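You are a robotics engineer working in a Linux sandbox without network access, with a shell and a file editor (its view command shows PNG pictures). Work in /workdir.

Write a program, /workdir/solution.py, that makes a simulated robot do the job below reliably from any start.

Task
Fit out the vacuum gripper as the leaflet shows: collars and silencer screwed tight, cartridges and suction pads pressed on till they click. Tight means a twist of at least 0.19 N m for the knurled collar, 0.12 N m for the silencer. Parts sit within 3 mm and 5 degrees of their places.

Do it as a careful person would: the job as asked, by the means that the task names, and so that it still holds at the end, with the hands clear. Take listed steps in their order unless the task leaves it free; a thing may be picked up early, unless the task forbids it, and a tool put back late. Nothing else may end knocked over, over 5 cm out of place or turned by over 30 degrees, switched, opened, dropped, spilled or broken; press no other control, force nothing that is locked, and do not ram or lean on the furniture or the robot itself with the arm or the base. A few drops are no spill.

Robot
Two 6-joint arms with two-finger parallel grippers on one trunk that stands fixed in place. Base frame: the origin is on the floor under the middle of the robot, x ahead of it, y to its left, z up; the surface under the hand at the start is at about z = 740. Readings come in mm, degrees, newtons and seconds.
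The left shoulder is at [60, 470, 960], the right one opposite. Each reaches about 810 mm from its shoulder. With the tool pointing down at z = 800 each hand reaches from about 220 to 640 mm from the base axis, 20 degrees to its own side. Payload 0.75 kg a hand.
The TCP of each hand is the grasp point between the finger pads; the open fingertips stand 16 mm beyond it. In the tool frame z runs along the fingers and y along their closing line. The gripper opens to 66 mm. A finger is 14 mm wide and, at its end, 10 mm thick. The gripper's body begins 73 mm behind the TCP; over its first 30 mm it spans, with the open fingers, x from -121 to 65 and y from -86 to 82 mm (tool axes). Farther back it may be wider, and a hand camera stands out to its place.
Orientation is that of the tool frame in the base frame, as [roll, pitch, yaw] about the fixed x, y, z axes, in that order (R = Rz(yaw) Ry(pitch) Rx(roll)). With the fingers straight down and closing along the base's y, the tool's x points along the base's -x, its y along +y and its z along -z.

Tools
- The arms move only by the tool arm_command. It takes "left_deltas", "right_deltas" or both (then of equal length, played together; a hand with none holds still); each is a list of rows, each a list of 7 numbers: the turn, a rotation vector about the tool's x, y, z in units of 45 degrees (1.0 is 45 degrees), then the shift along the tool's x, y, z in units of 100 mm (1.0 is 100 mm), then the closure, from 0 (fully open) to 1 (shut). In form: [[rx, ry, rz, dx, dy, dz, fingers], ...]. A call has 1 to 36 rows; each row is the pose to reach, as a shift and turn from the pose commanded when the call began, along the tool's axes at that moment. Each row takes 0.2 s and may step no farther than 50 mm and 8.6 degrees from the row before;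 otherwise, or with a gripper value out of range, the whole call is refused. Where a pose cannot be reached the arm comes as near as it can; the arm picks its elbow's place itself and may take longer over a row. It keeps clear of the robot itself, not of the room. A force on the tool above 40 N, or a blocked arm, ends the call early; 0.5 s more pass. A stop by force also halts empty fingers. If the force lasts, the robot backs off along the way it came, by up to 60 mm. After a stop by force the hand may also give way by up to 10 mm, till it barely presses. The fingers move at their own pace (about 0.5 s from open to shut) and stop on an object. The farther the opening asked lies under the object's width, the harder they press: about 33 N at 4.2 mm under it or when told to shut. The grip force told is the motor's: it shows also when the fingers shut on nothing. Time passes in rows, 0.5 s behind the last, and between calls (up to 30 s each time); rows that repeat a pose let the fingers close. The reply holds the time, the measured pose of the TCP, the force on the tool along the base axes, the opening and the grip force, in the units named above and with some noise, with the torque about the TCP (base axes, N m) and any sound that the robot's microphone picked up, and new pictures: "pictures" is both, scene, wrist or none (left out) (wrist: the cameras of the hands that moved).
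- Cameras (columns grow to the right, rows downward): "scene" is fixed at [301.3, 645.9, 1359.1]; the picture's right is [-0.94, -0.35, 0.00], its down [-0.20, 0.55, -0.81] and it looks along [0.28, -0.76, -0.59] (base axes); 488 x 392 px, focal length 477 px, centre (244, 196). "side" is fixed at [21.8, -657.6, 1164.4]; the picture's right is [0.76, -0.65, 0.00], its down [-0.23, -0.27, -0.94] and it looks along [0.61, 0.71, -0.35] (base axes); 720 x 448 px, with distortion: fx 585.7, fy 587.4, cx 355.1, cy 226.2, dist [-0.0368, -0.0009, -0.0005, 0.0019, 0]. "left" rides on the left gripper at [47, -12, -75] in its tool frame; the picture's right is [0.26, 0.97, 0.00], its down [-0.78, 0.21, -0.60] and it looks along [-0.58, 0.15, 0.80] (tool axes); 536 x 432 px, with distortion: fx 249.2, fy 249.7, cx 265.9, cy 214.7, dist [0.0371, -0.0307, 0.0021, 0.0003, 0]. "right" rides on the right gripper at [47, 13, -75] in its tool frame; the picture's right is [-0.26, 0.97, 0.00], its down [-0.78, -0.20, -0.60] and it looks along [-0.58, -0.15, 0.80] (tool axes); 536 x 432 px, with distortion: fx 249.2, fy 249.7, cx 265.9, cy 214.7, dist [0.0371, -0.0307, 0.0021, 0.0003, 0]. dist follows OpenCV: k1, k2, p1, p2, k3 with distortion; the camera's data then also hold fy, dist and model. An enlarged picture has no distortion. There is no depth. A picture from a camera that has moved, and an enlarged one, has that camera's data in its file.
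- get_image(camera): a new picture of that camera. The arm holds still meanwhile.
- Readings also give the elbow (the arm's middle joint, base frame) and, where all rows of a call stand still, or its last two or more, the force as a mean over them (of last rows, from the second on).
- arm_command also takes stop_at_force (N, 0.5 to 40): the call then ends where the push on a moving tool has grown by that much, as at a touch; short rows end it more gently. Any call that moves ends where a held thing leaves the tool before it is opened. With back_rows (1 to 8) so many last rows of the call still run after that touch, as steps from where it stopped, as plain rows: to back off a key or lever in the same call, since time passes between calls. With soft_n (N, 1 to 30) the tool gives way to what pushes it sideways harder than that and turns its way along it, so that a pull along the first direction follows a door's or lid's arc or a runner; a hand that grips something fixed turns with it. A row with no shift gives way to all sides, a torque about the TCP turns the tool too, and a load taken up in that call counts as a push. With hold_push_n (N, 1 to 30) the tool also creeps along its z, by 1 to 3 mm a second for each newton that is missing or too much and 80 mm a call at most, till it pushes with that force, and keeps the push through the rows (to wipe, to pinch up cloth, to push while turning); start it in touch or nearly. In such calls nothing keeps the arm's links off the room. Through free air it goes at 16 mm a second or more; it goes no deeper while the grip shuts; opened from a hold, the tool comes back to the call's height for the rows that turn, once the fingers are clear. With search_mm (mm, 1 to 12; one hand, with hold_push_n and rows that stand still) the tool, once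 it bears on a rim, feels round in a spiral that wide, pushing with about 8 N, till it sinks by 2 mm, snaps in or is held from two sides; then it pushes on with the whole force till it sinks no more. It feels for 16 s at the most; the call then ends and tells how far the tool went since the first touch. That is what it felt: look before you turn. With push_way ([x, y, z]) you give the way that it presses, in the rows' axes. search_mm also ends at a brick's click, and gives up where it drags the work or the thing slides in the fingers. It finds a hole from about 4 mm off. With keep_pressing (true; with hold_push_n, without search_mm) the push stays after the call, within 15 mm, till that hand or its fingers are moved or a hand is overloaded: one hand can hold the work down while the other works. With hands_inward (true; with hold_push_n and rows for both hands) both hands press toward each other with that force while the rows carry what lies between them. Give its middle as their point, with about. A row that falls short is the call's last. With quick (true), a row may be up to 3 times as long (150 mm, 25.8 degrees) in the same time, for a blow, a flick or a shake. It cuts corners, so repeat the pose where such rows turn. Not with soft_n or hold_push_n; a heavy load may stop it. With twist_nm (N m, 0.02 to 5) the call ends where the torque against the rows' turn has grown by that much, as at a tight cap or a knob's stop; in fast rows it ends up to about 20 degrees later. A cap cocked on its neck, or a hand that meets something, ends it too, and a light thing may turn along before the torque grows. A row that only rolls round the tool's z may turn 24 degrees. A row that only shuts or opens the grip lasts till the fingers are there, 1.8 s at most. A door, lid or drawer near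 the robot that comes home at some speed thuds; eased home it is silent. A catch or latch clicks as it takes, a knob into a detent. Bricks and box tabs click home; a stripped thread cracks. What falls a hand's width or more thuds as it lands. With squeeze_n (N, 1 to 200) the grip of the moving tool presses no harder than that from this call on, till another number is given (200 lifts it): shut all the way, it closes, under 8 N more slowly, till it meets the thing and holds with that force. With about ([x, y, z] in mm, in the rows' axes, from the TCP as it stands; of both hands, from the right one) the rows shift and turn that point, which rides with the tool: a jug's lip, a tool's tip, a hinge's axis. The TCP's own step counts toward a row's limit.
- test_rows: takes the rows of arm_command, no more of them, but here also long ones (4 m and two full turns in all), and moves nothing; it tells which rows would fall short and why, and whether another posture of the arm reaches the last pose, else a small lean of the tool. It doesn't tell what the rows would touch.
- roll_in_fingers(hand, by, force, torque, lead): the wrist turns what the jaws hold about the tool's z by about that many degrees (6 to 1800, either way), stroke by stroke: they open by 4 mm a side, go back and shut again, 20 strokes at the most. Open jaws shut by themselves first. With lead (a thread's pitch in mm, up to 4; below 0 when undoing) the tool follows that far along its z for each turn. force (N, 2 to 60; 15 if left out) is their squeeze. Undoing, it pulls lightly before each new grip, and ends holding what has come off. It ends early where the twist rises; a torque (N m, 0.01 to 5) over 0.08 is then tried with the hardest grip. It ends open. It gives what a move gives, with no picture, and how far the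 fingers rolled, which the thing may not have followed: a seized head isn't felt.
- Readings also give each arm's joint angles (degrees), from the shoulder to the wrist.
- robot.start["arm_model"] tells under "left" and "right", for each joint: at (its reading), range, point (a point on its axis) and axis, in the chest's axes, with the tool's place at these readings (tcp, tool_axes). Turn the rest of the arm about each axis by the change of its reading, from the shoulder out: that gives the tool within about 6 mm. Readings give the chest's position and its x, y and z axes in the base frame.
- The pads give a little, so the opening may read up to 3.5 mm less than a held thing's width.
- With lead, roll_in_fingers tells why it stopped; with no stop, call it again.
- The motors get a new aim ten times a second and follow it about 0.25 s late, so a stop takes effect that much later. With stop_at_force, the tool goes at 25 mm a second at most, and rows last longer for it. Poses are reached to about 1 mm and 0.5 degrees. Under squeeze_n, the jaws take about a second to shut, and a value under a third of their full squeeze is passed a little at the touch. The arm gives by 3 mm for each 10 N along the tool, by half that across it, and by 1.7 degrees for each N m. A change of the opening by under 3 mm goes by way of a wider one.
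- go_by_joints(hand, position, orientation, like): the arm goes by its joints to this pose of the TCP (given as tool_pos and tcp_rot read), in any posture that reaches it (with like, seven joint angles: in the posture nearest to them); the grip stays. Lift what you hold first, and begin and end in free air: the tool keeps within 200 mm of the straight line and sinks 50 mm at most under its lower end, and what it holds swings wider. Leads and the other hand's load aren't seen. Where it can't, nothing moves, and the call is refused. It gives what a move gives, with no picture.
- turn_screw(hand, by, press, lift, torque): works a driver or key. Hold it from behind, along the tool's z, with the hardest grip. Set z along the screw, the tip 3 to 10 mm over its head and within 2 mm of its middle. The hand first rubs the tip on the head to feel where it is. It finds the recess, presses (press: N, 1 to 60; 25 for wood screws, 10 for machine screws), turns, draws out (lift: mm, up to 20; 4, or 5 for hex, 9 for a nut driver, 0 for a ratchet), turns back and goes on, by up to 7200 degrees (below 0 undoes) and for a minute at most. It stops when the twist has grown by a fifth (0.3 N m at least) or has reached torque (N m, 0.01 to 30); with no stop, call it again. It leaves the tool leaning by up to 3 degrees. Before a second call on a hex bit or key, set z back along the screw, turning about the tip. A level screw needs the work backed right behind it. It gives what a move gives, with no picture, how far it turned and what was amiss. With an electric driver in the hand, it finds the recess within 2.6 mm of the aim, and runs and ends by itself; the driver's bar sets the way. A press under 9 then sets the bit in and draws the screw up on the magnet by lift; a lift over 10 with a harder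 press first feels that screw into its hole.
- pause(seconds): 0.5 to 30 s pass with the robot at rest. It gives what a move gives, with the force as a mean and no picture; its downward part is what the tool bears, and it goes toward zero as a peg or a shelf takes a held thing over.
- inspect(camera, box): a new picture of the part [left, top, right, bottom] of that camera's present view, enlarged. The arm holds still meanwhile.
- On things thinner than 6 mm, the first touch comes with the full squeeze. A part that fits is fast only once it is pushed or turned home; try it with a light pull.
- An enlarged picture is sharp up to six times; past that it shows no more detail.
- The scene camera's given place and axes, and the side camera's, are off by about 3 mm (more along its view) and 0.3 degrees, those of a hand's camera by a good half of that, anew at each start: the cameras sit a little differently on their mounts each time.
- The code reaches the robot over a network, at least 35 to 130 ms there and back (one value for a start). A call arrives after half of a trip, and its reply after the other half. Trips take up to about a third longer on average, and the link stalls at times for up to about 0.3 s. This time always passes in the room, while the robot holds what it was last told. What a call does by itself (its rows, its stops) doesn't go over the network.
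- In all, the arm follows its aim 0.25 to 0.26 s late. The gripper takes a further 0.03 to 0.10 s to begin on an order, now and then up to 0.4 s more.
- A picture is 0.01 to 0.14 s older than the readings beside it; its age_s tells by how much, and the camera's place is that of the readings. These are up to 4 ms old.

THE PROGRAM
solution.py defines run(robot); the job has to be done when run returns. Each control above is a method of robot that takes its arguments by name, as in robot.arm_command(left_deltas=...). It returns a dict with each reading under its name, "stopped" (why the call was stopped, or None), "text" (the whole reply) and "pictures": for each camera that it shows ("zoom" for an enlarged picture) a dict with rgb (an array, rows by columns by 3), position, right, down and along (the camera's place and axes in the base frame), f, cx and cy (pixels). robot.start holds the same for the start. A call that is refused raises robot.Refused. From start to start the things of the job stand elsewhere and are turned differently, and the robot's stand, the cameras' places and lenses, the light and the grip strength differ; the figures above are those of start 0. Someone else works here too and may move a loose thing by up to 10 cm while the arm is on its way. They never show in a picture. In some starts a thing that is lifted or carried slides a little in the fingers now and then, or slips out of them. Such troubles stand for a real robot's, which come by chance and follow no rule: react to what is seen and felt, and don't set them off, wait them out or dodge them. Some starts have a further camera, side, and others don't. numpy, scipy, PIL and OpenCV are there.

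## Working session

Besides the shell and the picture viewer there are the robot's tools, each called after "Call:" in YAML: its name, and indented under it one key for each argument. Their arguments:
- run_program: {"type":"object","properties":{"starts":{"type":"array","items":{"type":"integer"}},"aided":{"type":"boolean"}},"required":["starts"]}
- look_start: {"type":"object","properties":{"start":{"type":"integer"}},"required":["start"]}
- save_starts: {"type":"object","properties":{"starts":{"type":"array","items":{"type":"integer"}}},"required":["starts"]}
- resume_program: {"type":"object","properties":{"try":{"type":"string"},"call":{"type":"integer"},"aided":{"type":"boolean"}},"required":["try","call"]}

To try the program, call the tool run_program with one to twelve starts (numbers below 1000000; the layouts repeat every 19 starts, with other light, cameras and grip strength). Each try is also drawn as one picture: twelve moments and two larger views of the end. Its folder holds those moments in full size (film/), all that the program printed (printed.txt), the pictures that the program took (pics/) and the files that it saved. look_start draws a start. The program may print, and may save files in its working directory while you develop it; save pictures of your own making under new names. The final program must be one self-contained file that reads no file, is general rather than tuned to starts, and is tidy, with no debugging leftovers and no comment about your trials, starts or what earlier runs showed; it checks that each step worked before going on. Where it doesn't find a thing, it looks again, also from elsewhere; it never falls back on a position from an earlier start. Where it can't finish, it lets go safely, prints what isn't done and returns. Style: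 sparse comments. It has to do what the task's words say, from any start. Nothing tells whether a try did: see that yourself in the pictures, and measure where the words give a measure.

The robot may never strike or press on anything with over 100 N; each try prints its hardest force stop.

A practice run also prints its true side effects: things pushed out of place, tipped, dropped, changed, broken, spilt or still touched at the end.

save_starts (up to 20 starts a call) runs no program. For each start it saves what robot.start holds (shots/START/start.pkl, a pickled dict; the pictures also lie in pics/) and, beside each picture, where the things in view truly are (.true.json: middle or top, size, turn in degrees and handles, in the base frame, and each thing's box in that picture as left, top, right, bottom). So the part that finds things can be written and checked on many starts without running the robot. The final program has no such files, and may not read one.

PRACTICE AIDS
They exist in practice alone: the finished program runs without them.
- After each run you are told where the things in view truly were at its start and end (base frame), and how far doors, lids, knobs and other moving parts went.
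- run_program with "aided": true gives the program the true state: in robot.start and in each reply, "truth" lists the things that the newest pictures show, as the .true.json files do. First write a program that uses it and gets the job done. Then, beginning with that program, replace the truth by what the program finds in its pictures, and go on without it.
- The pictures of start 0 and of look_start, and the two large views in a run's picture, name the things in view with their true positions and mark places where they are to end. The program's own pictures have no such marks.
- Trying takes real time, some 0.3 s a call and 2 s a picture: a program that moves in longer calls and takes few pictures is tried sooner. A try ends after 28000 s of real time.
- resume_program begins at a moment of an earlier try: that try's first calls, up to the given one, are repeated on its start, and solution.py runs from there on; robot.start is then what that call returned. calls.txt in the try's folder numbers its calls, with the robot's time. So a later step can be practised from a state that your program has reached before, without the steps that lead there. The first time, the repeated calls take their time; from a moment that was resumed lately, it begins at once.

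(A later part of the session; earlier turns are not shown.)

```bash
cd /workdir; cat src/j_job.py
```

```text
# ---------------------------------------------------------------- the job

RELAY_COST = 36.0
PEERS = [(0, 15), (30, 130), (-30, 70)]


class Seat:
    """A place on the fixture, and the part that is in it."""

    def __init__(self, bench, kind, at):
        self.bench, self.kind, self.at = bench, kind, at
        self.part, self.looks = None, 0
        self.turned = self.home = self.done = False

    @property
    def slid(self):
        """Whether the part has come down over its thread without being turned, as an upside-down collar does."""
        spec = PARTS[self.kind]
        return spec.ends_alike and not self.turned and self.part.place[2, 3] - TOP < (spec.rest + spec.home) / 2

    def point(self, height):
        return apply(self.bench.frame.pose, (*self.at, TOP + height))

    def goal(self, spot=None):
        """The pose that a part is to be taken to, and how far it has to come straight down."""
        spec = PARTS[self.kind]
        return (frame(None, self.point(spec.rest)), spec.depth + 14) if spot is None else (spot, 14)


class Job:
    def __init__(self, robot):
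        self.robot, self.bench = robot, Bench(robot)
        self.hands = [Hand(robot, side, self.bench) for side in ("left", "right")]
        self.seats = [Seat(self.bench, kind, at) for kind, at in LEAFLET]
        self.faults = (Trouble, robot.Refused, ValueError, cv2.error)
        self.load = None

    def alone(self, hand):
        """Gets the other hand out of the way."""
        self.hands[hand is self.hands[0]].park()
        return hand

    def nearest(self, point):
        return min(self.hands, key=lambda hand: hand.distance(point))

    def overviews(self):
        """Pictures of the whole bench from wherever one can be had."""
        for camera in ("side", "scene"):
            if camera in self.robot.start["pictures"]:
                yield self.bench.snap(camera)
        for hand in self.hands:
            for turn in (0, 25):
                heading = -np.sign(hand.shoulder[1]) * (25 + turn) * DEG
                self.alone(hand).travel(frame(lean(heading, 0), hand.shoulder + rot(UP * heading) @ (340, 0, 100)))
                yield hand.picture()
            hand.park()

    def prepare(self):
        for hand in self.hands:
            hand.travel(hand.rest)
        self.bench.survey(self.overviews())
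        for hand in self.hands:
            self.bench.calibrate(hand)
        for hand in self.hands[::-1]:
            self.alone(hand)
            for back, turn, tilt in ((40, 25, 20), (15, -15, 12)):
                middle = apply(self.bench.frame.pose, (0, 0, 190))
                R = lean(bearing(hand, middle) + turn * DEG, tilt * DEG)
                hand.travel(pinch_pose(middle + back * unit((hand.shoulder - middle) * [1, 1, 0]), R))
                self.bench.look(hand)

    def route(self, seat):
        """The next carry towards filling the seat: hand, part, and its pose on the table if it is to be put there."""
        parts = [t for t in self.bench.things if t.kind == seat.kind and t.base is not self.bench.frame]
        if not parts:
            raise Trouble("no %s is to be found" % seat.kind)
        loose = sorted((t for t in parts if t.base is None), key=lambda t: standing(t.pose))
        if loose and not standing(loose[0].pose):
            carry = righting(self.bench, self.hands, loose[0])
        else:
            carry = self.supply(seat, loose or parts)
        return carry or self.make_way((loose or parts)[0])

    def supply(self, seat, parts):
        """The best carry of one of the parts, straight to the seat or to a spot from which it gets there."""
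        bench, (end, rise) = self.bench, seat.goal()
        best, taker = (np.inf, None), self.nearest(end[:3, 3])
        for hand, part in product(self.hands, parts):
            cost, A, _ = carry_plan(bench, hand, part, part.pose, end, rise, best[0])
            if A is not None:
                best = (cost, (hand, part, None))
        pairs = sorted(product(self.hands, parts), key=lambda pair: pair[0].distance(pair[1].pose[:3, 3]))
        for giver, part in pairs[:3] if best[0] > RELAY_COST else ():
            spots = sorted(clear_spots(bench, part), key=lambda p: max(giver.distance(p), taker.distance(p)))
            for spot in (frame(None, p) for p in spots[:12]):
                cost, A, _ = carry_plan(bench, taker, part, spot, end, rise, best[0] - RELAY_COST + 15)
                if A is not None:
                    more, A, _ = carry_plan(bench, giver, part, part.pose, spot, 14)
                    best = min(best, (RELAY_COST + 0.5 * (cost + more), (giver, part, spot)), key=first)
            if best[1]:
                break
        return best[1]

    def make_way(self, wanted):
        """A carry that takes a neighbour of the wanted part off its board, to where it is not in the way."""
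        bench, point = self.bench, wanted.pose[:3, 3]
        stock = [(np.linalg.norm(t.pose[:3, 3] - point), t) for t in bench.things if t.base in bench.boards]
        for part in (t for apart, t in sorted(stock, key=first) if 0 < apart < 120):
            hand = self.nearest(part.pose[:3, 3])
            spots = [p for p in clear_spots(bench, part, FAR_SPOTS, 30) if np.linalg.norm(p - point) > 160]
            for spot in (frame(None, p) for p in sorted(spots, key=lambda p: abs(hand.distance(p) - 480))[:6]):
                if carry_plan(bench, hand, part, part.pose, spot, 14)[1]:
                    return hand, part, spot
        raise Trouble("there is no way to get at the %s" % wanted.kind)

    def grasp(self, hand, part, end, rise, height=None):
        """Has the hand pinch the part so that it can take it to end. Gives the two stances."""
        self.alone(hand).gape(part)
        for looked in (False, True):
            _, A, B = carry_plan(self.bench, hand, part, part.pose, end, rise)
            if A is None:
                raise Trouble("the %s is out of reach" % part.kind)
            if not looked or np.linalg.norm(gap(A.pose, hand.pose)[3:]) > 45 * DEG:
                over = extent(part, part.pose)[1] - apply(A.pose, PINCH)[2]
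                hand.travel(moved(A.pose, A.aside), over + (45 if slant(A.pose) < 45 else 28))
                hand.see(part)
        if height:
            A.point = UP * height
        hand.pinch(part, A)
        return A, B

    def fetch(self, seat):
        hand, part, spot = self.route(seat)
        A, B = self.grasp(hand, part, *seat.goal(spot))
        self.load = hand, spot, B.pose
        hand.take_out(A.aside)

    def deliver(self, seat):
        hand, spot, T = self.load
        if not hand.grips(hand.held):
            raise Trouble("the %s has left the fingers" % hand.held.kind)
        if spot is None:
            hand.insert(seat, T)
            seat.turned = False
            hand.press(seat)
            self.check(seat, hand, hand.clicked)
        else:
            hand.set_down(spot, T)

    def set_right(self, seat):
        """Grips a fitted part anew, to press it farther or to take its lean out."""
        spec, part, end = PARTS[seat.kind], seat.part, seat.part.pose
        hand = min(self.hands, key=lambda hand: carry_plan(self.bench, hand, part, end, end, 14)[0])
        _, B = self.grasp(hand, part, end, 14, spec.height - 7 if seat.home else None)
        self.load, seat.part = (hand, None, B.pose), None
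        if seat.home:
            hand.straighten(seat)
        else:
            hand.press(seat)
        self.check(seat, hand, seat.home or hand.clicked)

    def tighten(self, seat):
        point = apply(seat.part.pose, UP * PARTS[seat.kind].turn_at)
        cost, hand = min(((screw_plan(self.bench, h, seat.part, point)[0], h) for h in self.hands), key=first)
        if not np.isfinite(cost):
            raise Trouble("the %s is out of reach" % seat.kind)
        seat.turned = True
        seat.turned = self.alone(hand).screw(seat.part)
        self.check(seat, hand, seat.turned)
        if not seat.turned:
            raise Trouble("the %s does not come tight" % seat.kind)

    def turn_over(self, seat):
        """Takes off a part that its thread does not catch. Should it hold fast after all, it is screwed next."""
        part, seat.part, seat.turned = seat.part, None, True
        self.report("the %s is upside down" % seat.kind)
        self.bench.things.remove(part)
        self.bench.put(part, part.pose @ PARTS[seat.kind].upside_down)
        part.either_end = False
        self.fetch(seat)

    def check(self, seat, hand, felt):
        """Judges a step by the click or twist that was felt, and by how the part is seen to sit."""
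        spec, part = PARTS[seat.kind], seat.part
        seat.home = felt
        if not hand.gauge(part):
            self.bench.lose(part)
            raise Trouble("the %s is not seen in its place" % seat.kind)
        high = part.place[2, 3] - TOP - spec.home
        seat.home = high < 2 + 0.4 * felt * seat.looks and (felt or not spec.pitch)
        seat.done = seat.home and slant(part.place) < 2.5 + 0.3 * seat.looks
        seat.looks += 1

    def peer(self, point, turn=0, back=15):
        """A picture of that point from the nearest hand."""
        hand = self.alone(self.nearest(point))
        heading = bearing(hand, point) + turn * DEG
        hand.closure = 0.0
        hand.travel(pinch_pose(point * [1, 1, 0] + rot(UP * heading) @ (-back, 0, TRAVEL), lean(heading, 0)))
        view = hand.picture()
        self.bench.look(hand, view)
        view.pose = hand.pose @ hand.mount
        return view

    def sweep(self, point):
        """Pictures to look for a stray in, from the scene camera and then from the hands."""
        around = [point + 230 * rot(UP * a * DEG)[0] for a in range(0, 360, 60)]
        yield self.bench.close_up(point), point, 160
        yield self.peer(point), point, 100
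        for p in around:
            yield self.bench.close_up(p), p, 160
        for turn in (40, -40):
            middle = self.bench.frame.pose[:3, 3]
            yield self.peer(middle, turn, 200), middle, 130
        for p in around[::2] + around[1::2]:
            yield self.peer((2 * p + point) / 3), (2 * p + point) / 3, 100

    def search(self, part, seat):
        """Finds a part again: on a pin or in a hole, or wherever it has come to lie."""
        stray = Stray(self.bench, part, seat)
        for sight in self.sweep(part.pose[:3, 3] * [1, 1, 0] + UP * TABLE):
            stray.weigh(*sight)
            while stray.best.worth > 0.42 and stray.best.peers < len(PEERS):
                point, way = stray.best.middle, PEERS[stray.best.peers]
                stray.weigh(self.peer(point, *way), point * [1, 1, 0] + UP * TABLE, 50, peering=True)
                if stray.best.peers > 1 and stray.best.worth > 0.62:
                    break
            if stray.best.peers > 1 and stray.best.worth > 0.52:
                break
        if stray.best.peers and stray.best.worth > 0.42:
            self.bench.put(part, stray.best.place, stray.best.base)
            if part.base is self.bench.frame:
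                seat.part = part

    def recover(self, seat):
        """Backs off, and finds out where things are now."""
        for hand in self.hands:
            hand.withdraw()
        if self.bench.lost:
            for hand in self.hands:
                hand.park()
            self.bench.follow_boards()
            while self.bench.lost:
                part = self.bench.lost.pop()
                if part is seat.part:
                    seat.part = None
                self.search(part, seat)

    def step(self, seat):
        if any(hand.held for hand in self.hands):
            self.deliver(seat)
        elif not seat.part:
            self.fetch(seat)
        elif not PARTS[seat.kind].pitch:
            self.set_right(seat)
        elif seat.slid:
            self.turn_over(seat)
        else:
            self.tighten(seat)

    def fill(self, seat):
        mishaps, upset = 0, False
        for _ in range(50):
            try:
                if upset:
                    self.recover(seat)
                    upset = False
                self.step(seat)
            except self.faults as why:
                self.report(why)
                mishaps, upset = mishaps + 1, True
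            if seat.done or mishaps > 9:
                break

    def report(self, why):
        print("hitch:", why)

    def put_away(self, hand):
        """Stands the part that the hand still holds on a clear spot."""
        part, grip = hand.held, Grip(slant(hand.hold), PARTS[hand.held.kind].pinch)
        for spot in sorted(clear_spots(self.bench, part), key=hand.distance):
            way = stance(self.bench, hand, part, frame(None, spot), grip, 14)
            if way.pose is not None and standing(hand.pose @ hand.hold):
                return hand.set_down(frame(None, spot), way.pose)
        hand.sink(hand.at(hand.foot) * [1, 1, 0] + UP * TABLE, 5.5)
        hand.let_go(hand.pose @ hand.hold)

    def clear_hands(self):
        """Leaves both hands empty and away from the work."""
        for hand in self.hands:
            for _ in range(3):
                try:
                    hand.withdraw()
                    if hand.held:
                        self.put_away(hand)
                        hand.withdraw()
                    hand.park()
                    break
                except self.faults as why:
                    self.report(why)

    def work(self):
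        """Fills the seats in the leaflet's order, but puts nothing on top of a part that is not done."""
        self.prepare()
        for k, seat in enumerate(self.seats):
            if all(under.done for under in self.seats[:k] if under.at == seat.at):
                self.fill(seat)
                if not seat.done:
                    self.clear_hands()
```

```bash
cd /workdir; cat src/h_stray.py src/e_hunt.py src/g_bench.py src/y_run.py; cat runs/029_start55/calls.txt | tail -60
```

```text
# ---------------------------------------------------------------- looking for a stray part

class Guess(Thing):
    """A pose that a stray part may have, with the marks that pictures give it."""

    def __init__(self, kind, place, base=None):
        super().__init__(kind, place, base)
        self.marks, self.peers = [(0.3, 0.3)], 0

    @property
    def middle(self):
        return apply(self.pose, UP * PARTS[self.kind].height / 2)

    @property
    def worth(self):
        scores, weights = np.transpose(self.marks)
        return scores @ weights / weights.sum() + 0.06 * (self.base is not None)


class Stray:
    """All the guesses at where a part is, each weighed in all the pictures."""

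    def __init__(self, bench, part, seat):
        self.bench, self.part, self.views = bench, part, []
        self.guesses = [Guess(kind, flat(x, y, 0, z), board)
                        for board in bench.boards for kind, x, y, z in STOCK[board.kind] if kind == part.kind]
        if part.kind == seat.kind:
            heights = {PARTS[part.kind].rest, PARTS[part.kind].home}
            self.guesses += [Guess(part.kind, flat(*seat.at, 0, TOP + height), bench.frame) for height in heights]

    @property
    def best(self):
        return max(self.guesses, key=lambda guess: guess.worth)

    def mark(self, guess, view):
        score, weight, pose = self.bench.match(view, self.part, guess.pose, np.eye(6)[:, :3] * 2)
        if not guess.base and not view.fingers:
            score -= 0.4 * self.bench.unchanged(self.part, pose)
        guess.marks.append((score, weight * (1 if view.fingers else 0.5)))

    def weigh(self, view, centre, span, peering=False):
        """Takes in a picture, which may also suggest new guesses within span of centre."""
        for pose in self.bench.sightings(view, self.part, centre, span)[:5]:
            guess = Guess(self.part.kind, pose)
            guess.peers = max([0] + [g.peers for g in self.guesses if np.linalg.norm(g.middle - guess.middle) < 40])
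            self.guesses.append(guess)
            for earlier in self.views:
                self.mark(guess, earlier)
        self.views.append(view)
        for guess in self.guesses:
            self.mark(guess, view)
            guess.peers += peering and np.linalg.norm((guess.middle - centre)[:2]) < 40


def hunt(view, items, centre, span, yaws, count, step=4.0):
    """The likeliest poses on the table of a body, within span of centre."""
    to_eye, eye = inv(view.pose), view.pose[:3, 3]
    (fx, fy), (cx, cy) = view.focal, view.centre
    lens = np.array([[fx / 2, 0, cx / 2 + 1], [0, fy / 2, cy / 2 + 1], [0, 0, 1]]) @ to_eye[:3]
    size = tuple(int(2 * s / step) + 1 for s in span)
    corner = np.array([-span[0], -span[1], 0])

    def swept(image, point):
        H = lens @ np.c_[[step, 0, 0, 0], [0, step, 0, 0], np.r_[point + corner, 1]]
        return cv2.warpPerspective(image, H, size, flags=cv2.WARP_INVERSE_MAP | cv2.INTER_LINEAR)

    worth = np.zeros((len(yaws), size[1], size[0]), np.float32)
    for total, yaw in zip(worth, yaws):
        pose = flat(centre[0], centre[1], yaw, TABLE)
        placed = [(shape, pose @ place) for shape, place in items]
        edges = [(T, s.outline(apply(inv(T), eye))) for s, T in placed]
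        E = np.vstack([np.c_[apply(T, e[:, :3]), e[:, 3:6] @ T[:3, :3].T][e[:, 6] > 0] for T, e in edges])
        for shape, T in placed:
            E = E[~shape.hides(apply(inv(T), E[:, :3]), apply(inv(T), eye))]
        E = E[::1 + len(E) // 130]
        way = view.pixels(apply(to_eye, E[:, :3] + E[:, 3:])) - view.pixels(apply(to_eye, E[:, :3]))
        for point, k in zip(E[:, :3], np.round(np.arctan2(-way[:, 0], way[:, 1]) * 6 / np.pi).astype(int) % 6):
            total += swept(view.edge_maps()[k], point) / len(E)
        tints = [(hue, apply(T, point)) for shape, T in placed for hue, point in shape.tints]
        for hue, point in tints:
            total += swept(view.tint_map(hue), point) * 0.2 / max(len(tints), 4)
    found = []
    for _ in range(count):
        k, row, col = np.unravel_index(worth.argmax(), worth.shape)
        found.append(flat(centre[0] - span[0] + col * step, centre[1] - span[1] + row * step, yaws[k], TABLE))
        near = np.cos(np.asarray(yaws) - yaws[k]) > np.cos(20 * DEG)
        worth[near, max(row - 4, 0):row + 5, max(col - 4, 0):col + 5] = -1
    return found


def find(view, items, centre, span, yaws):
    """The pose of a body in a fixed camera's picture, and how well the picture bears it out."""
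    best = (0.0, None)
    for pose in hunt(view, items, centre, span, yaws, 4):
        fit = Fit(view, view.pose, np.zeros((6, 0)), [Body(pose, items, on_table(5, 3))]).run(0)
        tints = [view.tinted(hue, apply(inv(view.pose) @ fit.poses[0] @ place, [point]))[0]
                 for shape, place in items for hue, point in shape.tints]
        score = fit.score + 0.3 * (np.mean(tints) - 0.8 if tints else 0)
        best = max(best, (score, fit.poses[0]), key=first)
    return best


# ---------------------------------------------------------------- the bench

class Thing:
    """Something on the bench. Its place is given on its base, or in the room if it has none."""

    def __init__(self, kind, place, base=None, free=None):
        self.kind, self.place, self.base, self.free = kind, place, base, free
        self.fumbles, self.either_end = 0, False

    @property
    def pose(self):
        return self.base.pose @ self.place if self.base else self.place

    @property
    def shape(self):
        return SHAPES[self.kind]


class Bench:
    """What stands where, kept up to date from the pictures."""

    def __init__(self, robot):
        self.robot = robot
        self.frame, self.leaflet = Thing("frame", None), Thing("leaflet", None)
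        self.boards = [Thing(kind, None) for kind in STOCK]
        self.things = [self.frame, self.leaflet] + self.boards
        for board in self.boards:
            self.things += [Thing(kind, flat(x, y, 0, z), board) for kind, x, y, z in STOCK[board.kind]]
        self.lost = []

    def put(self, part, place, base=None):
        part.place, part.base, part.free = place, base, None if base else on_table(2.5, 5 * (slant(place) > 45))
        self.things.append(part)

    def lose(self, part):
        if part in self.things:
            self.things.remove(part)
        part.either_end = PARTS[part.kind].ends_alike
        self.lost.append(part)

    def group(self, root):
        return [root] + [t for t in self.things if t.base is root]

    def items(self, root):
        return [(t.shape, HERE if t is root else t.place) for t in self.group(root)]

    def snap(self, camera):
        return View(self.robot.get_image(camera=camera)["pictures"][camera])

    def survey(self, more_views):
        """Finds fixture, boards and leaflet in the scene picture, or else in one of the further views."""
        self.scene = self.first_scene = self.snap("scene")
        for view in chain([self.scene], more_views):
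            for root in [self.frame, *self.boards, self.leaflet]:
                if root.place is None:
                    yaws = np.arange(-60, 61, 2) if root is self.leaflet else np.arange(0, 360, 6)
                    area = ((700, 0), (200, 360)) if root is self.leaflet else ((480, 0), (240, 480))
                    score, place = find(view, self.items(root), *area, yaws * DEG)
                    if score > (0.5 if view is self.scene else 0.42):
                        root.place = place
                        if root in self.boards:
                            root.free = on_table(4, 1.5) if view is self.scene else on_table(10, 3)
            missing = [t.kind for t in self.things if t.place is None]
            if not missing:
                return
        raise Trouble("the %s is not to be found" % missing[0])

    def follow_boards(self):
        """Looks whether a board has been moved."""
        view = self.scene = self.snap("scene")
        for board in self.boards:
            yaws = rotvec(board.place[:3, :3])[2] + np.arange(-48, 49, 4) * DEG
            score, place = find(view, self.items(board), board.place[:2, 3], (130, 130), yaws)
            if score > 0.3:
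                board.place, board.free = place, on_table(4, 1.5)

    def calibrate(self, arm):
        """Finds how the camera sits on the hand, from the fingers in its picture."""
        view = arm.picture()
        view.fingers = ()
        free = np.diag([2.2] * 3 + [0.2 * DEG] * 3)
        fit = Fit(view, arm.mount, free, [Body(HERE, [(finger_shape(arm.opening), HERE)])]).run(4)
        if fit.score > 0.55:
            arm.mount = fit.eye

    def look(self, arm, view=None):
        """Corrects the hand's pose, and those of the loose things. Tells how well each thing shows."""
        view = view or arm.picture()
        eye, _, S = arm.eye_doubt()
        roots = [t for t in self.things if t.base is None and t is not self.leaflet]
        free = np.linalg.cholesky(S)
        screens = [(self.leaflet.shape, self.leaflet.pose)]
        if arm.held:
            screens.append((arm.held.shape, arm.pose @ arm.hold))
        fit = Fit(view, eye, free, [Body(t.place, self.items(t), t.free) for t in roots], screens).run()
        if fit.score < 0.42:
            return {}
        arm.learn(fit.eye, 4 * free @ fit.spread[:6, :6] @ free.T)
        shown = {}
        for k, root in enumerate(roots):
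            share, count = fit.support(k)
            if root.free is not None and share > 0.4 and count > 20:
                root.place = fit.poses[k]
                if root in self.boards:
                    root.free = on_table(1.0, 0.4)
            for j, thing in enumerate(self.group(root)):
                share, count = fit.support(k, j)
                if count > 15:
                    shown[thing] = share
        return shown

    def look_at_grip(self, arm, view):
        """Corrects how the held part sits between the fingers. True if it is seen there."""
        pivot = frame(None, PINCH)
        fits = []
        for loose in (1, 3):
            free = np.diag([1.2 * loose, 0.3, 1.2 * loose, 1.0 * DEG, 3 * loose * DEG])
            body = Body(pivot, [(arm.held.shape, inv(pivot) @ arm.hold)], np.vstack([free, np.zeros(5)]))
            fits.append(Fit(view, arm.mount, np.zeros((6, 0)), [body], margin=0.008).run())
        fit = fits[fits[1].score > fits[0].score + 0.1]
        if fit.score > 0.35:
            arm.hold = fit.poses[0] @ inv(pivot) @ arm.hold
        return fit.score > 0.35

    def gauge(self, arm, part):
        """Corrects how high a fitted part sits and how it leans. True if it is seen there."""
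        spec, view = PARTS[part.kind], arm.picture()
        self.look(arm, view)
        screens = [(t.shape, t.pose) for t in self.group(self.frame) if t is not part]
        pivot, loose, fits = frame(None, UP * 6), (4 if spec.clicks else 0.5) * DEG, []
        for height in {part.place[2, 3], TOP + spec.rest, TOP + spec.home}:
            body = Body(self.frame.pose @ flat(*part.place[:2, 3], 0, height) @ pivot, [(part.shape, inv(pivot))],
                        np.diag([0.8, 0.8, 3, loose, loose, 0])[:, :5])
            fits.append(Fit(view, arm.pose @ arm.mount, np.zeros((6, 0)), [body], screens).run())
        fit = max(fits, key=lambda fit: fit.score)
        if fit.score < (0.3 if spec.pitch else 0.4):
            return False
        seen = inv(self.frame.pose) @ fit.poses[0] @ inv(pivot)
        part.place = frame(seen[:3, :3], (*part.place[:2, 3], seen[2, 3]))
        return True

    def close_up(self, point):
        """An enlarged scene picture round a point."""
        view = self.scene
        middle = np.clip(view.pixels(apply(inv(view.pose), [point]))[0], (100, 75), view.size - (100, 75))
        box = np.r_[middle - (100, 75), middle + (100, 75)].astype(int).tolist()
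        return View(self.robot.inspect(camera="scene", box=box)["pictures"]["zoom"])

    def level(self, point):
        """The height of the surface under a point."""
        tops = [TABLE]
        for thing in [self.frame] + self.boards:
            p = apply(inv(thing.pose), point)[:2]
            tops += [TABLE + b[5] for b in thing.shape.boxes if (b[:2] < p).all() and (p < b[3:5]).all()]
        return max(tops)

    def sightings(self, view, part, centre, span):
        """The poses in which the picture may show a stray part, the likeliest first."""
        eye, found = view.pose[:3, 3], []
        for rest, yaws in resting_ways(part.kind):
            for pose in hunt(view, [(part.shape, rest)], centre, (span, span), yaws, 8, 2.5):
                for height in (0, 8, 14, 26, TOP):
                    foot = pose[:3, 3] + (eye - pose[:3, 3]) * height / (eye[2] - TABLE)
                    if abs(self.level(foot) - foot[2]) < 2:
                        T = frame(pose[:3, :3], foot) @ rest
                        score, weight, T = self.match(view, part, T, on_table(3, 8 * (len(yaws) > 1)))
                        if self.vacant(part, T):
                            found.append((score * min(2 * weight, 1) - 0.4 * self.unchanged(part, T), T))
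        return [T for _, T in sorted(found, key=first, reverse=True)]

    def vacant(self, part, pose):
        """Whether the part's axis, in that pose, keeps out of all known things."""
        P = apply(pose, np.linspace(3, PARTS[part.kind].height - 3, 5)[:, None] * UP)
        return all(t.shape.distance(apply(inv(t.pose), P)).min() > 0 for t in self.things)

    def unchanged(self, part, pose):
        """The share of a part in that pose where the scene picture is still as it was at first."""
        view, spec = self.scene, PARTS[part.kind]
        P = apply(pose, [(x, y, u * spec.height) for x in (-4, 4) for y in (-4, 4) for u in (0.25, 0.45, 0.65, 0.85)])
        eye = view.pose[:3, 3]
        hidden = np.any([t.shape.hides(apply(inv(t.pose), P), apply(inv(t.pose), eye)) for t in self.things], 0)
        at = view.pixels(apply(inv(view.pose), P)).astype(np.float32)[None]
        change = view.tone - self.first_scene.tone
        change = np.linalg.norm(change - np.median(change, (0, 1)), axis=2)
        return np.mean((cv2.remap(change, at, None, cv2.INTER_LINEAR, borderValue=9)[0] < 1.2) & ~hidden)

    def taken(self, view, point):
        """Whether a known part shows at that point of the picture."""
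        eye = view.pose[:3, 3]
        rays = [apply(t.pose, UP * PARTS[t.kind].height / 2) - eye for t in self.things if t.kind in PARTS]
        return any(np.linalg.norm(np.cross(ray, unit(point - eye))) < 12 for ray in rays)

    def match(self, view, part, pose, free):
        """How well the picture shows the part near that pose, how much that counts, and the pose that it shows."""
        spec, screens = PARTS[part.kind], [(t.shape, t.pose) for t in self.things]
        fit = Fit(view, view.pose, np.zeros((6, 0)), [Body(pose, [(part.shape, HERE)], free)], screens).run(0)
        score, middle = fit.score, apply(fit.poses[0], UP * spec.height / 2)
        if not score or self.taken(view, middle):
            return 0.0, 0.0, pose
        points, plain = innards(part.kind)
        P = apply(fit.poses[0], points)
        painted = P[fit.visible(P, screens + [(plain, fit.poses[0])])]
        if spec.hue and len(painted) > 2:
            score += 0.5 * (view.tinted(spec.hue, apply(inv(view.pose), painted)).mean() - 0.8)
        sharp = view.focal[0] / np.linalg.norm(middle - view.pose[:3, 3])
        return score, min(len(fit.hits) / 45, 3 * fit.visible(P, screens).mean(), 1) * min(sharp, 1) ** 2, fit.poses[0]

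    def bare_table(self, points, margin):
        """Which of the points had only the table's own colour round them in the scene picture."""
        view = self.scene
        hue, depth, _ = cv2.split(cv2.cvtColor(cv2.blur(view.rgb, (3, 3)).astype(np.float32) / 255, cv2.COLOR_RGB2HSV))
        a = np.arange(16) * np.pi / 8
        ring = np.vstack([np.c_[np.cos(a), np.sin(a), 0 * a] * margin * u for u in (0.3, 0.65, 1)])
        at = view.pixels(apply(inv(view.pose), (np.array(points)[:, None] + ring).reshape(-1, 3))).astype(np.float32)
        hue, depth = (cv2.remap(m, at.reshape(len(points), -1, 2), None, cv2.INTER_NEAREST) for m in (hue, depth))
        return ((abs(hue - np.median(hue)) < 30) & (depth > 0.4 * np.median(depth))).mean(1)



def run(robot):
    job = Job(robot)
    try:
        job.work()
    except job.faults as why:
        job.report(why)
    job.clear_hands()
    undone = ["%s at %s" % (seat.kind, seat.at) for seat in job.seats if not seat.done]
    print("not done: " + ", ".join(undone) if undone else "all parts are fitted")
1046 1928.2 s arm_command
1047 1932.9 s arm_command
1048 1933.7 s arm_command
1049 1935.6 s arm_command
1050 1936.4 s arm_command
1051 1937.5 s arm_command
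1052 1938.4 s arm_command
1053 1939.4 s arm_command
1054 1940.3 s arm_command
1055 1941.8 s arm_command
1056 1942.8 s arm_command
1057 1943.7 s arm_command
1058 1944.7 s arm_command
1059 1945.7 s arm_command
1060 1949.7 s arm_command
1061 1950.4 s arm_command
1062 1952.0 s arm_command
1063 1952.7 s arm_command
1064 1954.0 s arm_command
1065 1955.0 s arm_command
1066 1955.9 s arm_command
1067 1956.9 s arm_command
1068 1957.8 s arm_command
1069 1958.8 s arm_command
1070 1959.7 s arm_command
1071 1960.5 s arm_command
1072 1961.8 s arm_command
1073 1962.8 s arm_command
1074 1963.7 s arm_command
1075 1964.7 s arm_command
1076 1965.7 s arm_command
1077 1966.6 s arm_command
1078 1969.0 s arm_command
1079 1969.8 s arm_command
1080 1972.7 s arm_command
1081 1973.5 s arm_command
1082 1975.1 s arm_command
1083 1975.9 s arm_command
1084 1977.0 s arm_command
1085 1978.0 s arm_command
1086 1979.0 s arm_command
1087 1979.9 s arm_command
1088 1980.9 s arm_command
1089 1982.3 s arm_command
1090 1983.3 s arm_command
1091 1984.3 s arm_command
1092 1985.2 s arm_command
1093 1986.2 s arm_command
1094 1987.2 s arm_command
1095 1988.1 s arm_command
1096 1989.1 s arm_command
1097 1991.2 s arm_command
1098 1992.0 s arm_command
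1099 1993.8 s arm_command
1100 1994.6 s arm_command
1101 1995.5 s arm_command
1102 1996.5 s arm_command
1103 1997.4 s arm_command
1104 1998.4 s arm_command
1105 2004.0 s arm_command
```

View /workdir/runs/029_start55/film.png

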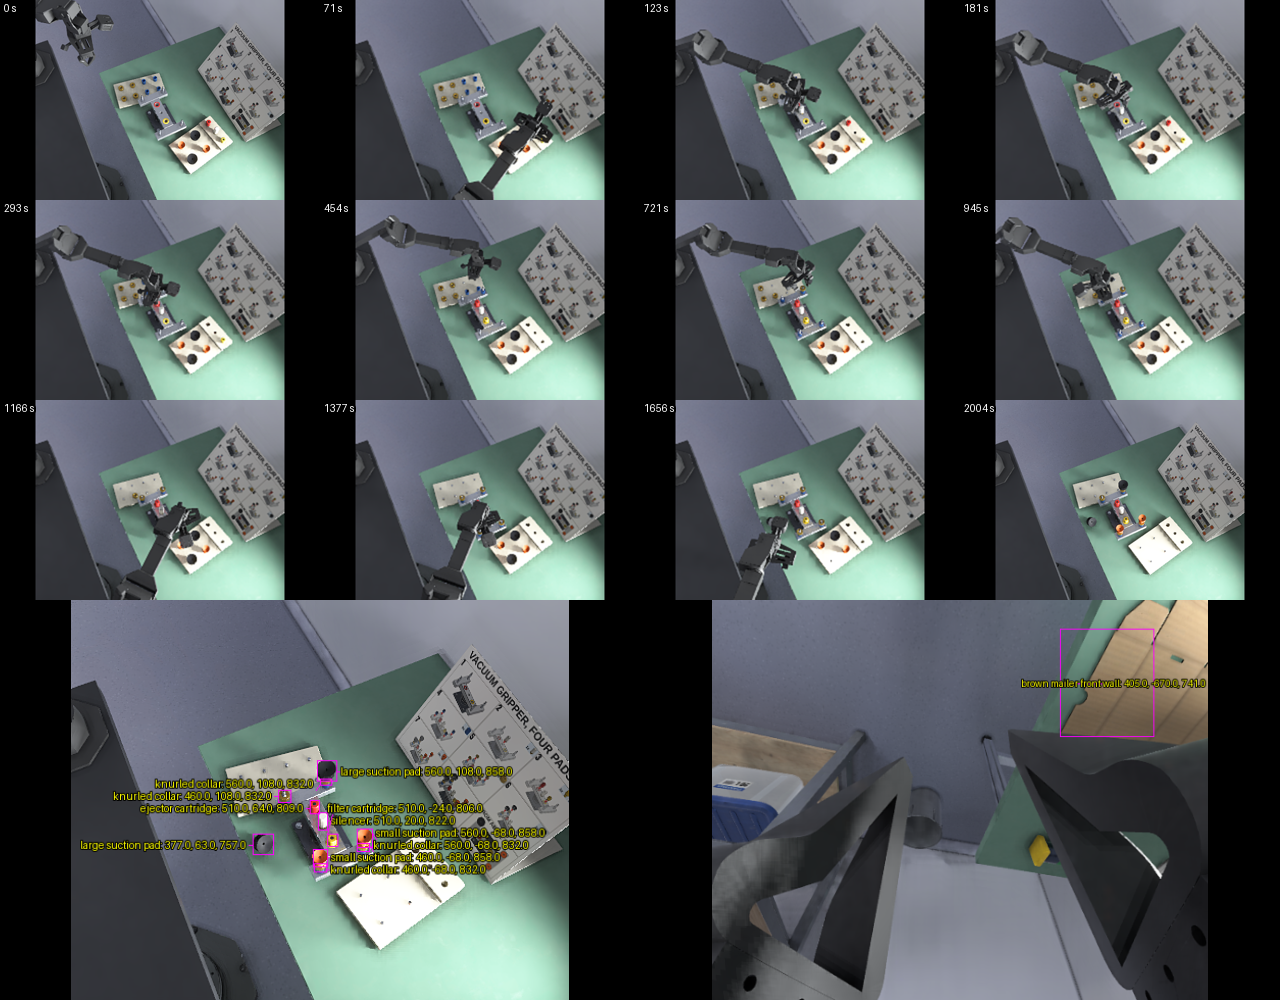

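```bash
cd /workdir; ls runs/029_start55/pics | grep png | tail -45; grep -n "inspect\|get_image" runs/029_start55/calls.txt | tail -30; cat src/i_hand.py; cat mont.py
```

```text
662_right.png
674_right.png
676_right.png
691_right.png
694_right.png
773_right.png
777_left.png
779_left.png
793_left.png
795_left.png
805_left.png
809_right.png
811_right.png
880_right.png
882_right.png
884_right.png
897_right.png
899_right.png
908_left.png
910_left.png
919_scene.png
920_zoom.png
922_right.png
923_zoom.png
924_zoom.png
925_zoom.png
926_zoom.png
927_zoom.png
928_zoom.png
931_left.png
933_left.png
936_right.png
939_right.png
942_left.png
945_right.png
947_right.png
950_left.png
953_right.png
955_right.png
971_right.png
973_right.png
982_left.png
984_left.png
996_left.png
998_left.png
3:3 6.9 s get_image
860:860 1570.5 s get_image
861:861 1572.0 s inspect
864:864 1583.6 s inspect
865:865 1586.8 s inspect
866:866 1590.8 s inspect
867:867 1593.9 s inspect
868:868 1598.1 s inspect
869:869 1602.6 s inspect
# ---------------------------------------------------------------- handling

class Hand(Arm):
    """An arm that picks up, fits and screws, looking as it goes."""

    def __init__(self, robot, side, bench):
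        super().__init__(robot, side)
        self.bench = bench
        out = np.sign(self.shoulder[1]) * 60 * DEG
        self.rest = frame(lean(out, 0), self.shoulder + rot(UP * out) @ (250, 0, 80))

    def at(self, point):
        return apply(self.pose, point)

    @property
    def foot(self):
        return self.hold[:3, 3]

    def grips(self, part):
        return -6 < self.opening - PARTS[part.kind].width < 4

    def gape(self, part):
        self.closure = 1 - (PARTS[part.kind].width + GAPE * (1 if standing(part.pose) else 0.65)) / SPAN

    def travel(self, T, above=0.0):
        """Goes up, over and down to that height above T."""
        up = self.joints_along(shaft(self, self.pose)[1:], self.q)
        down = self.joints_along(shaft(self, raised(T, above))[1:], self.solve(self.drawn_in(raised(T, above))))[::-1]
        far = np.linalg.norm(gap(self.true(up[-1])[0], self.true(down[0])[0])[:3])
        n = int(max(far / 38, abs(up[-1] - down[0]).max() / (7 * DEG))) + 2
        self.drive(up[1:] + [self.aloft(q) for q in np.linspace(up[-1], down[0], n)[1:]] + down[1:])

    def aloft(self, q):
        """The joint angles q, or those of a higher pose if the hand dips too low there."""
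        T = self.true(q)[0]
        dip = TRAVEL - 20 - apply(T, hand_points(self.side, SPAN)[0])[:, 2].min()
        return self.solve(self.drawn_in(raised(T, dip)), q) if dip > 0 else q

    def park(self):
        if np.linalg.norm(gap(self.pose, self.rest)[:3]) > 50:
            self.travel(self.rest)

    def approach(self, T, above):
        """Comes to that height above T, by the short way if it is close by."""
        if np.linalg.norm((self.at(PINCH) - apply(T, PINCH))[:2]) < 15:
            rise = max(apply(T, PINCH)[2] + above + 12 - self.at(PINCH)[2], 0)
            self.line(raised(self.pose, rise), raised(T, above + 12))
        else:
            self.travel(T, above + 25)
            self.bench.look(self)
        self.line(raised(T, above))

    def lower(self, point, goal, within=0.8, tries=12, under=3.0):
        """Comes down till the point (tool axes) is at goal, or that little under it, steering it in on the way."""
        for _ in range(tries):
            miss = goal - self.at(point)
            if -1.2 < miss[2] < under and np.linalg.norm(miss[:2]) < within or self.push > 7 and miss[2] > -4:
                break
            if self.push > (7 if np.linalg.norm(miss[:2]) > 5 else 13):
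                raise Trouble("the %s hand met something" % self.side)
            dz = np.clip(0.7 * miss[2], -12, 0) if miss[2] < under - 1 else 0.5 * miss[2]
            self.shift(point, np.r_[0.9 * miss[:2], dz])

    def lift(self, height):
        """Rises plumb, in short steps. It lets go of a part that holds fast."""
        goal = self.at(PINCH) + UP * height
        for _ in range(int(height / 5) + 2):
            miss = goal - self.at(PINCH)
            if miss[2] > 3:
                self.shift(PINCH, np.r_[0.8 * miss[:2], min(miss[2], 6 if miss[2] > height - 10 else 14)], 1.0)
            if self.held and self.push < -16:
                self.fingers(self.opening + GAPE)
                raise Trouble("the %s holds fast" % self.held.kind)

    def sink(self, goal, force, past=4.0, click=False):
        """Lowers the held part till it pushes that hard, clicks, or is that far past goal."""
        for _ in range(26):
            miss = goal - self.at(self.foot)
            if self.push > force or miss[2] > past or click and self.clicked:
                break
            if self.push < 5:
                self.shift(self.foot, np.r_[0.8 * miss[:2], np.clip(0.4 * miss[2], -8, -2.5)])
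            else:
                self.shift(self.foot, np.r_[np.clip(miss[:2], -2, 2), -3.5], 0)

    def seek(self):
        """Feels round on a rim till the held part sinks in."""
        down = self.pose[:3, :3].T @ -UP
        self.play([self.aim] * 3, hold_push_n=7, search_mm=4, push_way=down.tolist())

    def ease(self):
        """Takes the push off what the hand bears on."""
        if self.push > 4:
            self.play([(self.aim + self.q) / 2, self.q])
        for _ in range(3):
            if self.push > 5:
                self.shift(PINCH, UP * self.push, 0)

    def regard(self):
        view = self.picture()
        self.bench.look(self, view)
        if not self.bench.look_at_grip(self, view) and not self.grips(self.held):
            raise Trouble("the %s has left the fingers" % self.held.kind)

    def see(self, part):
        if self.bench.look(self).get(part, 0) < 0.25:
            self.bench.lose(part)
            raise Trouble("the %s is not where it was" % part.kind)

    def pinch(self, part, stance):
        """Comes down on the part, with the tool turned as in the stance, and shuts the fingers on it."""
        point = apply(part.pose, stance.point)
        over = extent(part, part.pose)[1] - point[2]
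        self.line(pinch_pose(point + stance.aside * [1, 1, 0] + UP * (over + 14), stance.pose[:3, :3]))
        self.see(part)
        point = apply(part.pose, stance.point)
        part.fumbles += 1
        self.lower(PINCH, point + (stance.aside if stance.aside.any() else UP * (over + 3)), 1.8)
        self.lower(PINCH, point)
        self.ease()
        self.fingers(0, squeeze_n=200)
        if not self.grips(part):
            self.bench.lose(part)
            raise Trouble("the fingers did not close on the %s" % part.kind)
        hold, middle = inv(self.pose) @ part.pose, UP * stance.point[2]
        R = rot(np.cross(hold[:3, 2], hold[:3, 2] * [1, 0, 1]) * (slant(part.pose) > 45)) @ hold[:3, :3]
        self.held, self.hold = part, pinch_pose(apply(hold, middle) * [1, 0, 1], R, middle)
        self.bench.things.remove(part)
        self.clicked, part.fumbles = False, 0

    def take_out(self, aside):
        """Lifts the held part off its pin or post, and out from under the fixture if it stands there."""
        low = extent(self.held, self.pose @ self.hold)[0] - TABLE
        if aside.any():
            self.lift(aside[2] + 1)
            self.lower(PINCH, self.at(PINCH) + aside * [1, 1, 0], 2, 4)
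        self.lift(22 if low < TOP - 5 else max(TOP + 58 - low, 22))

    def aligned(self, foot, axis=UP):
        """The pose in which the held part lies along that axis from foot."""
        R = rot(np.cross((self.pose @ self.hold)[:3, 2], axis)) @ self.pose[:3, :3]
        return pinch_pose(foot, R, self.foot)

    def bring(self, foot, T, axis=UP):
        """Carries the part to just above foot."""
        self.travel(pinch_pose(foot, T[:3, :3], self.foot), 38)
        self.regard()
        self.line(self.aligned(foot + UP * 14, axis), mm=8)
        self.regard()

    def let_go(self, place, base=None):
        part, self.held = self.held, None
        self.bench.put(part, place, base)
        self.fingers(PARTS[part.kind].width + GAPE)

    def set_down(self, end, T):
        """Leaves the held part on the table in that pose."""
        foot = end[:3, 3]
        self.bring(foot, T, end[:3, 2])
        self.lower(self.foot, foot + UP * 3, 3)
        self.sink(foot, 5.5)
        self.ease()
        x, y, z = self.at(self.foot)
        if z > foot[2] + 7:
            raise Trouble("the %s does not come down on the table" % self.held.kind)
        self.let_go(flat(x, y, 0, TABLE) if standing(end) else frame(end[:3, :3], (x, y, foot[2])))

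    def entered(self, seat):
        """Whether the held part is in its hole or on its post. In doubt it looks."""
        spec = PARTS[seat.kind]
        mouth = seat.point(spec.mouth)
        if not self.clicked and (spec.depth < 5 or -5 < self.at(self.foot)[2] - mouth[2] < -1):
            self.regard()
        off = self.at(self.foot) - mouth
        return self.clicked or off[2] < -min(4.0, 0.55 * spec.depth) and np.linalg.norm(off[:2]) < 4.5

    def insert(self, seat, T):
        """Starts the held part into its hole or onto its post."""
        mouth = seat.point(PARTS[seat.kind].mouth)
        self.bring(mouth, T)
        for _ in range(4):
            self.clicked = False
            self.lower(self.foot, mouth + UP * 3.5, under=np.inf)
            self.sink(mouth, 5.5, 5.5)
            if self.entered(seat):
                return
            self.seek()
            if self.entered(seat):
                return
            self.ease()
            self.lift(16)
            self.regard()
            self.line(self.aligned(mouth + UP * 12), mm=6)
            self.regard()
        raise Trouble("the %s does not go in" % seat.kind)

    def press(self, seat):
        """Takes the held part down to where it rests, or till it clicks, and lets go."""
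        spec = PARTS[seat.kind]
        if spec.clicks:
            self.sink(seat.point(spec.rest), 26, 8, click=True)
        self.sink(seat.point(spec.rest), 12 if spec.clicks else 5.5)
        if spec.depth > 5:
            self.ease()
        seat.part = self.held
        self.let_go(flat(*seat.at, 0, max(self.at(self.foot)[2] - TABLE, TOP + spec.rest)), self.bench.frame)

    def straighten(self, seat):
        """Moves the top of the held part over its seat, and lets go."""
        spec = PARTS[seat.kind]
        top = apply(self.hold, UP * spec.height)
        self.lower(top, np.r_[seat.point(0)[:2], self.at(top)[2] - 1], 0.5, 6)
        seat.part = self.held
        self.let_go(flat(*seat.at, 0, TOP + spec.home), self.bench.frame)

    def gauge(self, part):
        """Rises clear of the fitted part, leans back to see it from the side, and looks how it sits."""
        spec = PARTS[part.kind]
        clear = self.drawn_in(raised(self.pose, apply(part.pose, UP * (spec.height + 16))[2] - self.at(PINCH)[2]))
        for tilt in (24, 16, 0):
            T = pinch_pose(apply(clear, PINCH), clear[:3, :3] @ rot([0, min(slant(clear) - tilt, 0) * DEG, 0]))
            if room(self.bench, self, [T], spec.width + GAPE) > 2:
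                break
        self.line(clear, T, mm=8)
        return self.bench.gauge(self, part)

    def centre(self, point, clearance):
        """Brings the open fingers round that point of a part, from above if they have strayed from it."""
        if np.linalg.norm((point - self.at(ROLL_POINT))[:2]) > 7:
            self.lift(point[2] + clearance - self.at(ROLL_POINT)[2])
            self.lower(ROLL_POINT, point + UP * clearance, 2)
        self.lower(ROLL_POINT, point, 1.4, 6)

    def screw(self, part):
        """Runs the part down its thread with a light grip, and tightens it with a firm one. True once it is tight."""
        spec = PARTS[part.kind]
        _, T, half, opening = screw_plan(self.bench, self, part, apply(part.pose, UP * spec.turn_at))
        clearance = spec.height - spec.turn_at + 14
        self.closure = 1 - opening / SPAN
        self.approach(T, clearance)
        if not self.bench.gauge(self, part):
            self.see(part)
        firm, twist, stops = False, spec.twist, 0
        for stroke in range(int(spec.turns * 360 / half) + 14):
            if stroke:
                self.roll(-50 if firm else -half, 23)
            self.centre(apply(part.pose, UP * spec.turn_at), clearance)
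            self.fingers(0, squeeze_n=200 if firm else spec.light)
            if not self.grips(part):
                raise Trouble("the fingers did not close on the %s" % part.kind)
            start = self.rolled
            ended = self.roll(-5, 3, twist) if firm else self.roll(half, 15, 0.4 * spec.twist)
            part.place[2, 3] = max(part.place[2, 3] - (self.rolled - start) / 380 * spec.pitch, TOP + spec.home)
            if firm and TWISTED in ended:
                stops += 1
            elif firm:
                firm, twist = False, max(0.88 * twist, spec.tight)
            else:
                firm = bool(ended) or part.place[2, 3] <= TOP + spec.home
            self.fingers(opening)
            off = (apply(part.pose, UP * spec.turn_at) - self.at(ROLL_POINT)) * [1, 1, 0]
            if np.linalg.norm(off) > 3.5:
                self.lower(ROLL_POINT, self.at(ROLL_POINT) + off, 2, 4)
            if stops > 1:
                break
        self.roll(0, 23)
        return stops > 1

    def withdraw(self):
        """Backs off upward after a mishap. It keeps a part that it still holds."""
        self.ease()
        self.play([self.aim])
        if self.held and not self.grips(self.held):
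            self.held.place, self.held.base = self.pose @ self.hold, None
            self.bench.lose(self.held)
            self.held = None
        if not self.held and self.closure == 1 and self.opening > 5:
            self.fingers(self.opening + GAPE)
        if self.at(PINCH)[2] < TRAVEL - 30:
            self.lift(25)
            self.line(raised(self.pose, TRAVEL - self.at(PINCH)[2]), mm=20)

import sys, numpy as np
from PIL import Image, ImageDraw
def mont(files, out, cols=3, scale=1.0, gain=1.0, label=True):
    ims=[Image.open(f).convert('RGB') if isinstance(f,str) else Image.fromarray(f) for f in files]
    ims=[im.resize((int(im.width*scale),int(im.height*scale)),Image.LANCZOS) for im in ims]
    w=max(i.width for i in ims); h=max(i.height for i in ims)
    rows=(len(ims)+cols-1)//cols
    M=Image.new('RGB',(w*cols,h*rows))
    for k,im in enumerate(ims):
        if gain!=1.0:
            im=Image.fromarray(np.clip(np.asarray(im)*gain,0,255).astype(np.uint8))
        if label:
            d=ImageDraw.Draw(im); d.text((3,3),files[k].split('/')[-1] if isinstance(files[k],str) else str(k),fill=(255,255,0))
        M.paste(im,((k%cols)*w,(k//cols)*h))
    M.save(out)
if __name__=='__main__':
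    out=sys.argv[1]; cols=int(sys.argv[2]); scale=float(sys.argv[3]); gain=float(sys.argv[4])
    mont(sys.argv[5:],out,cols,scale,gain)
```

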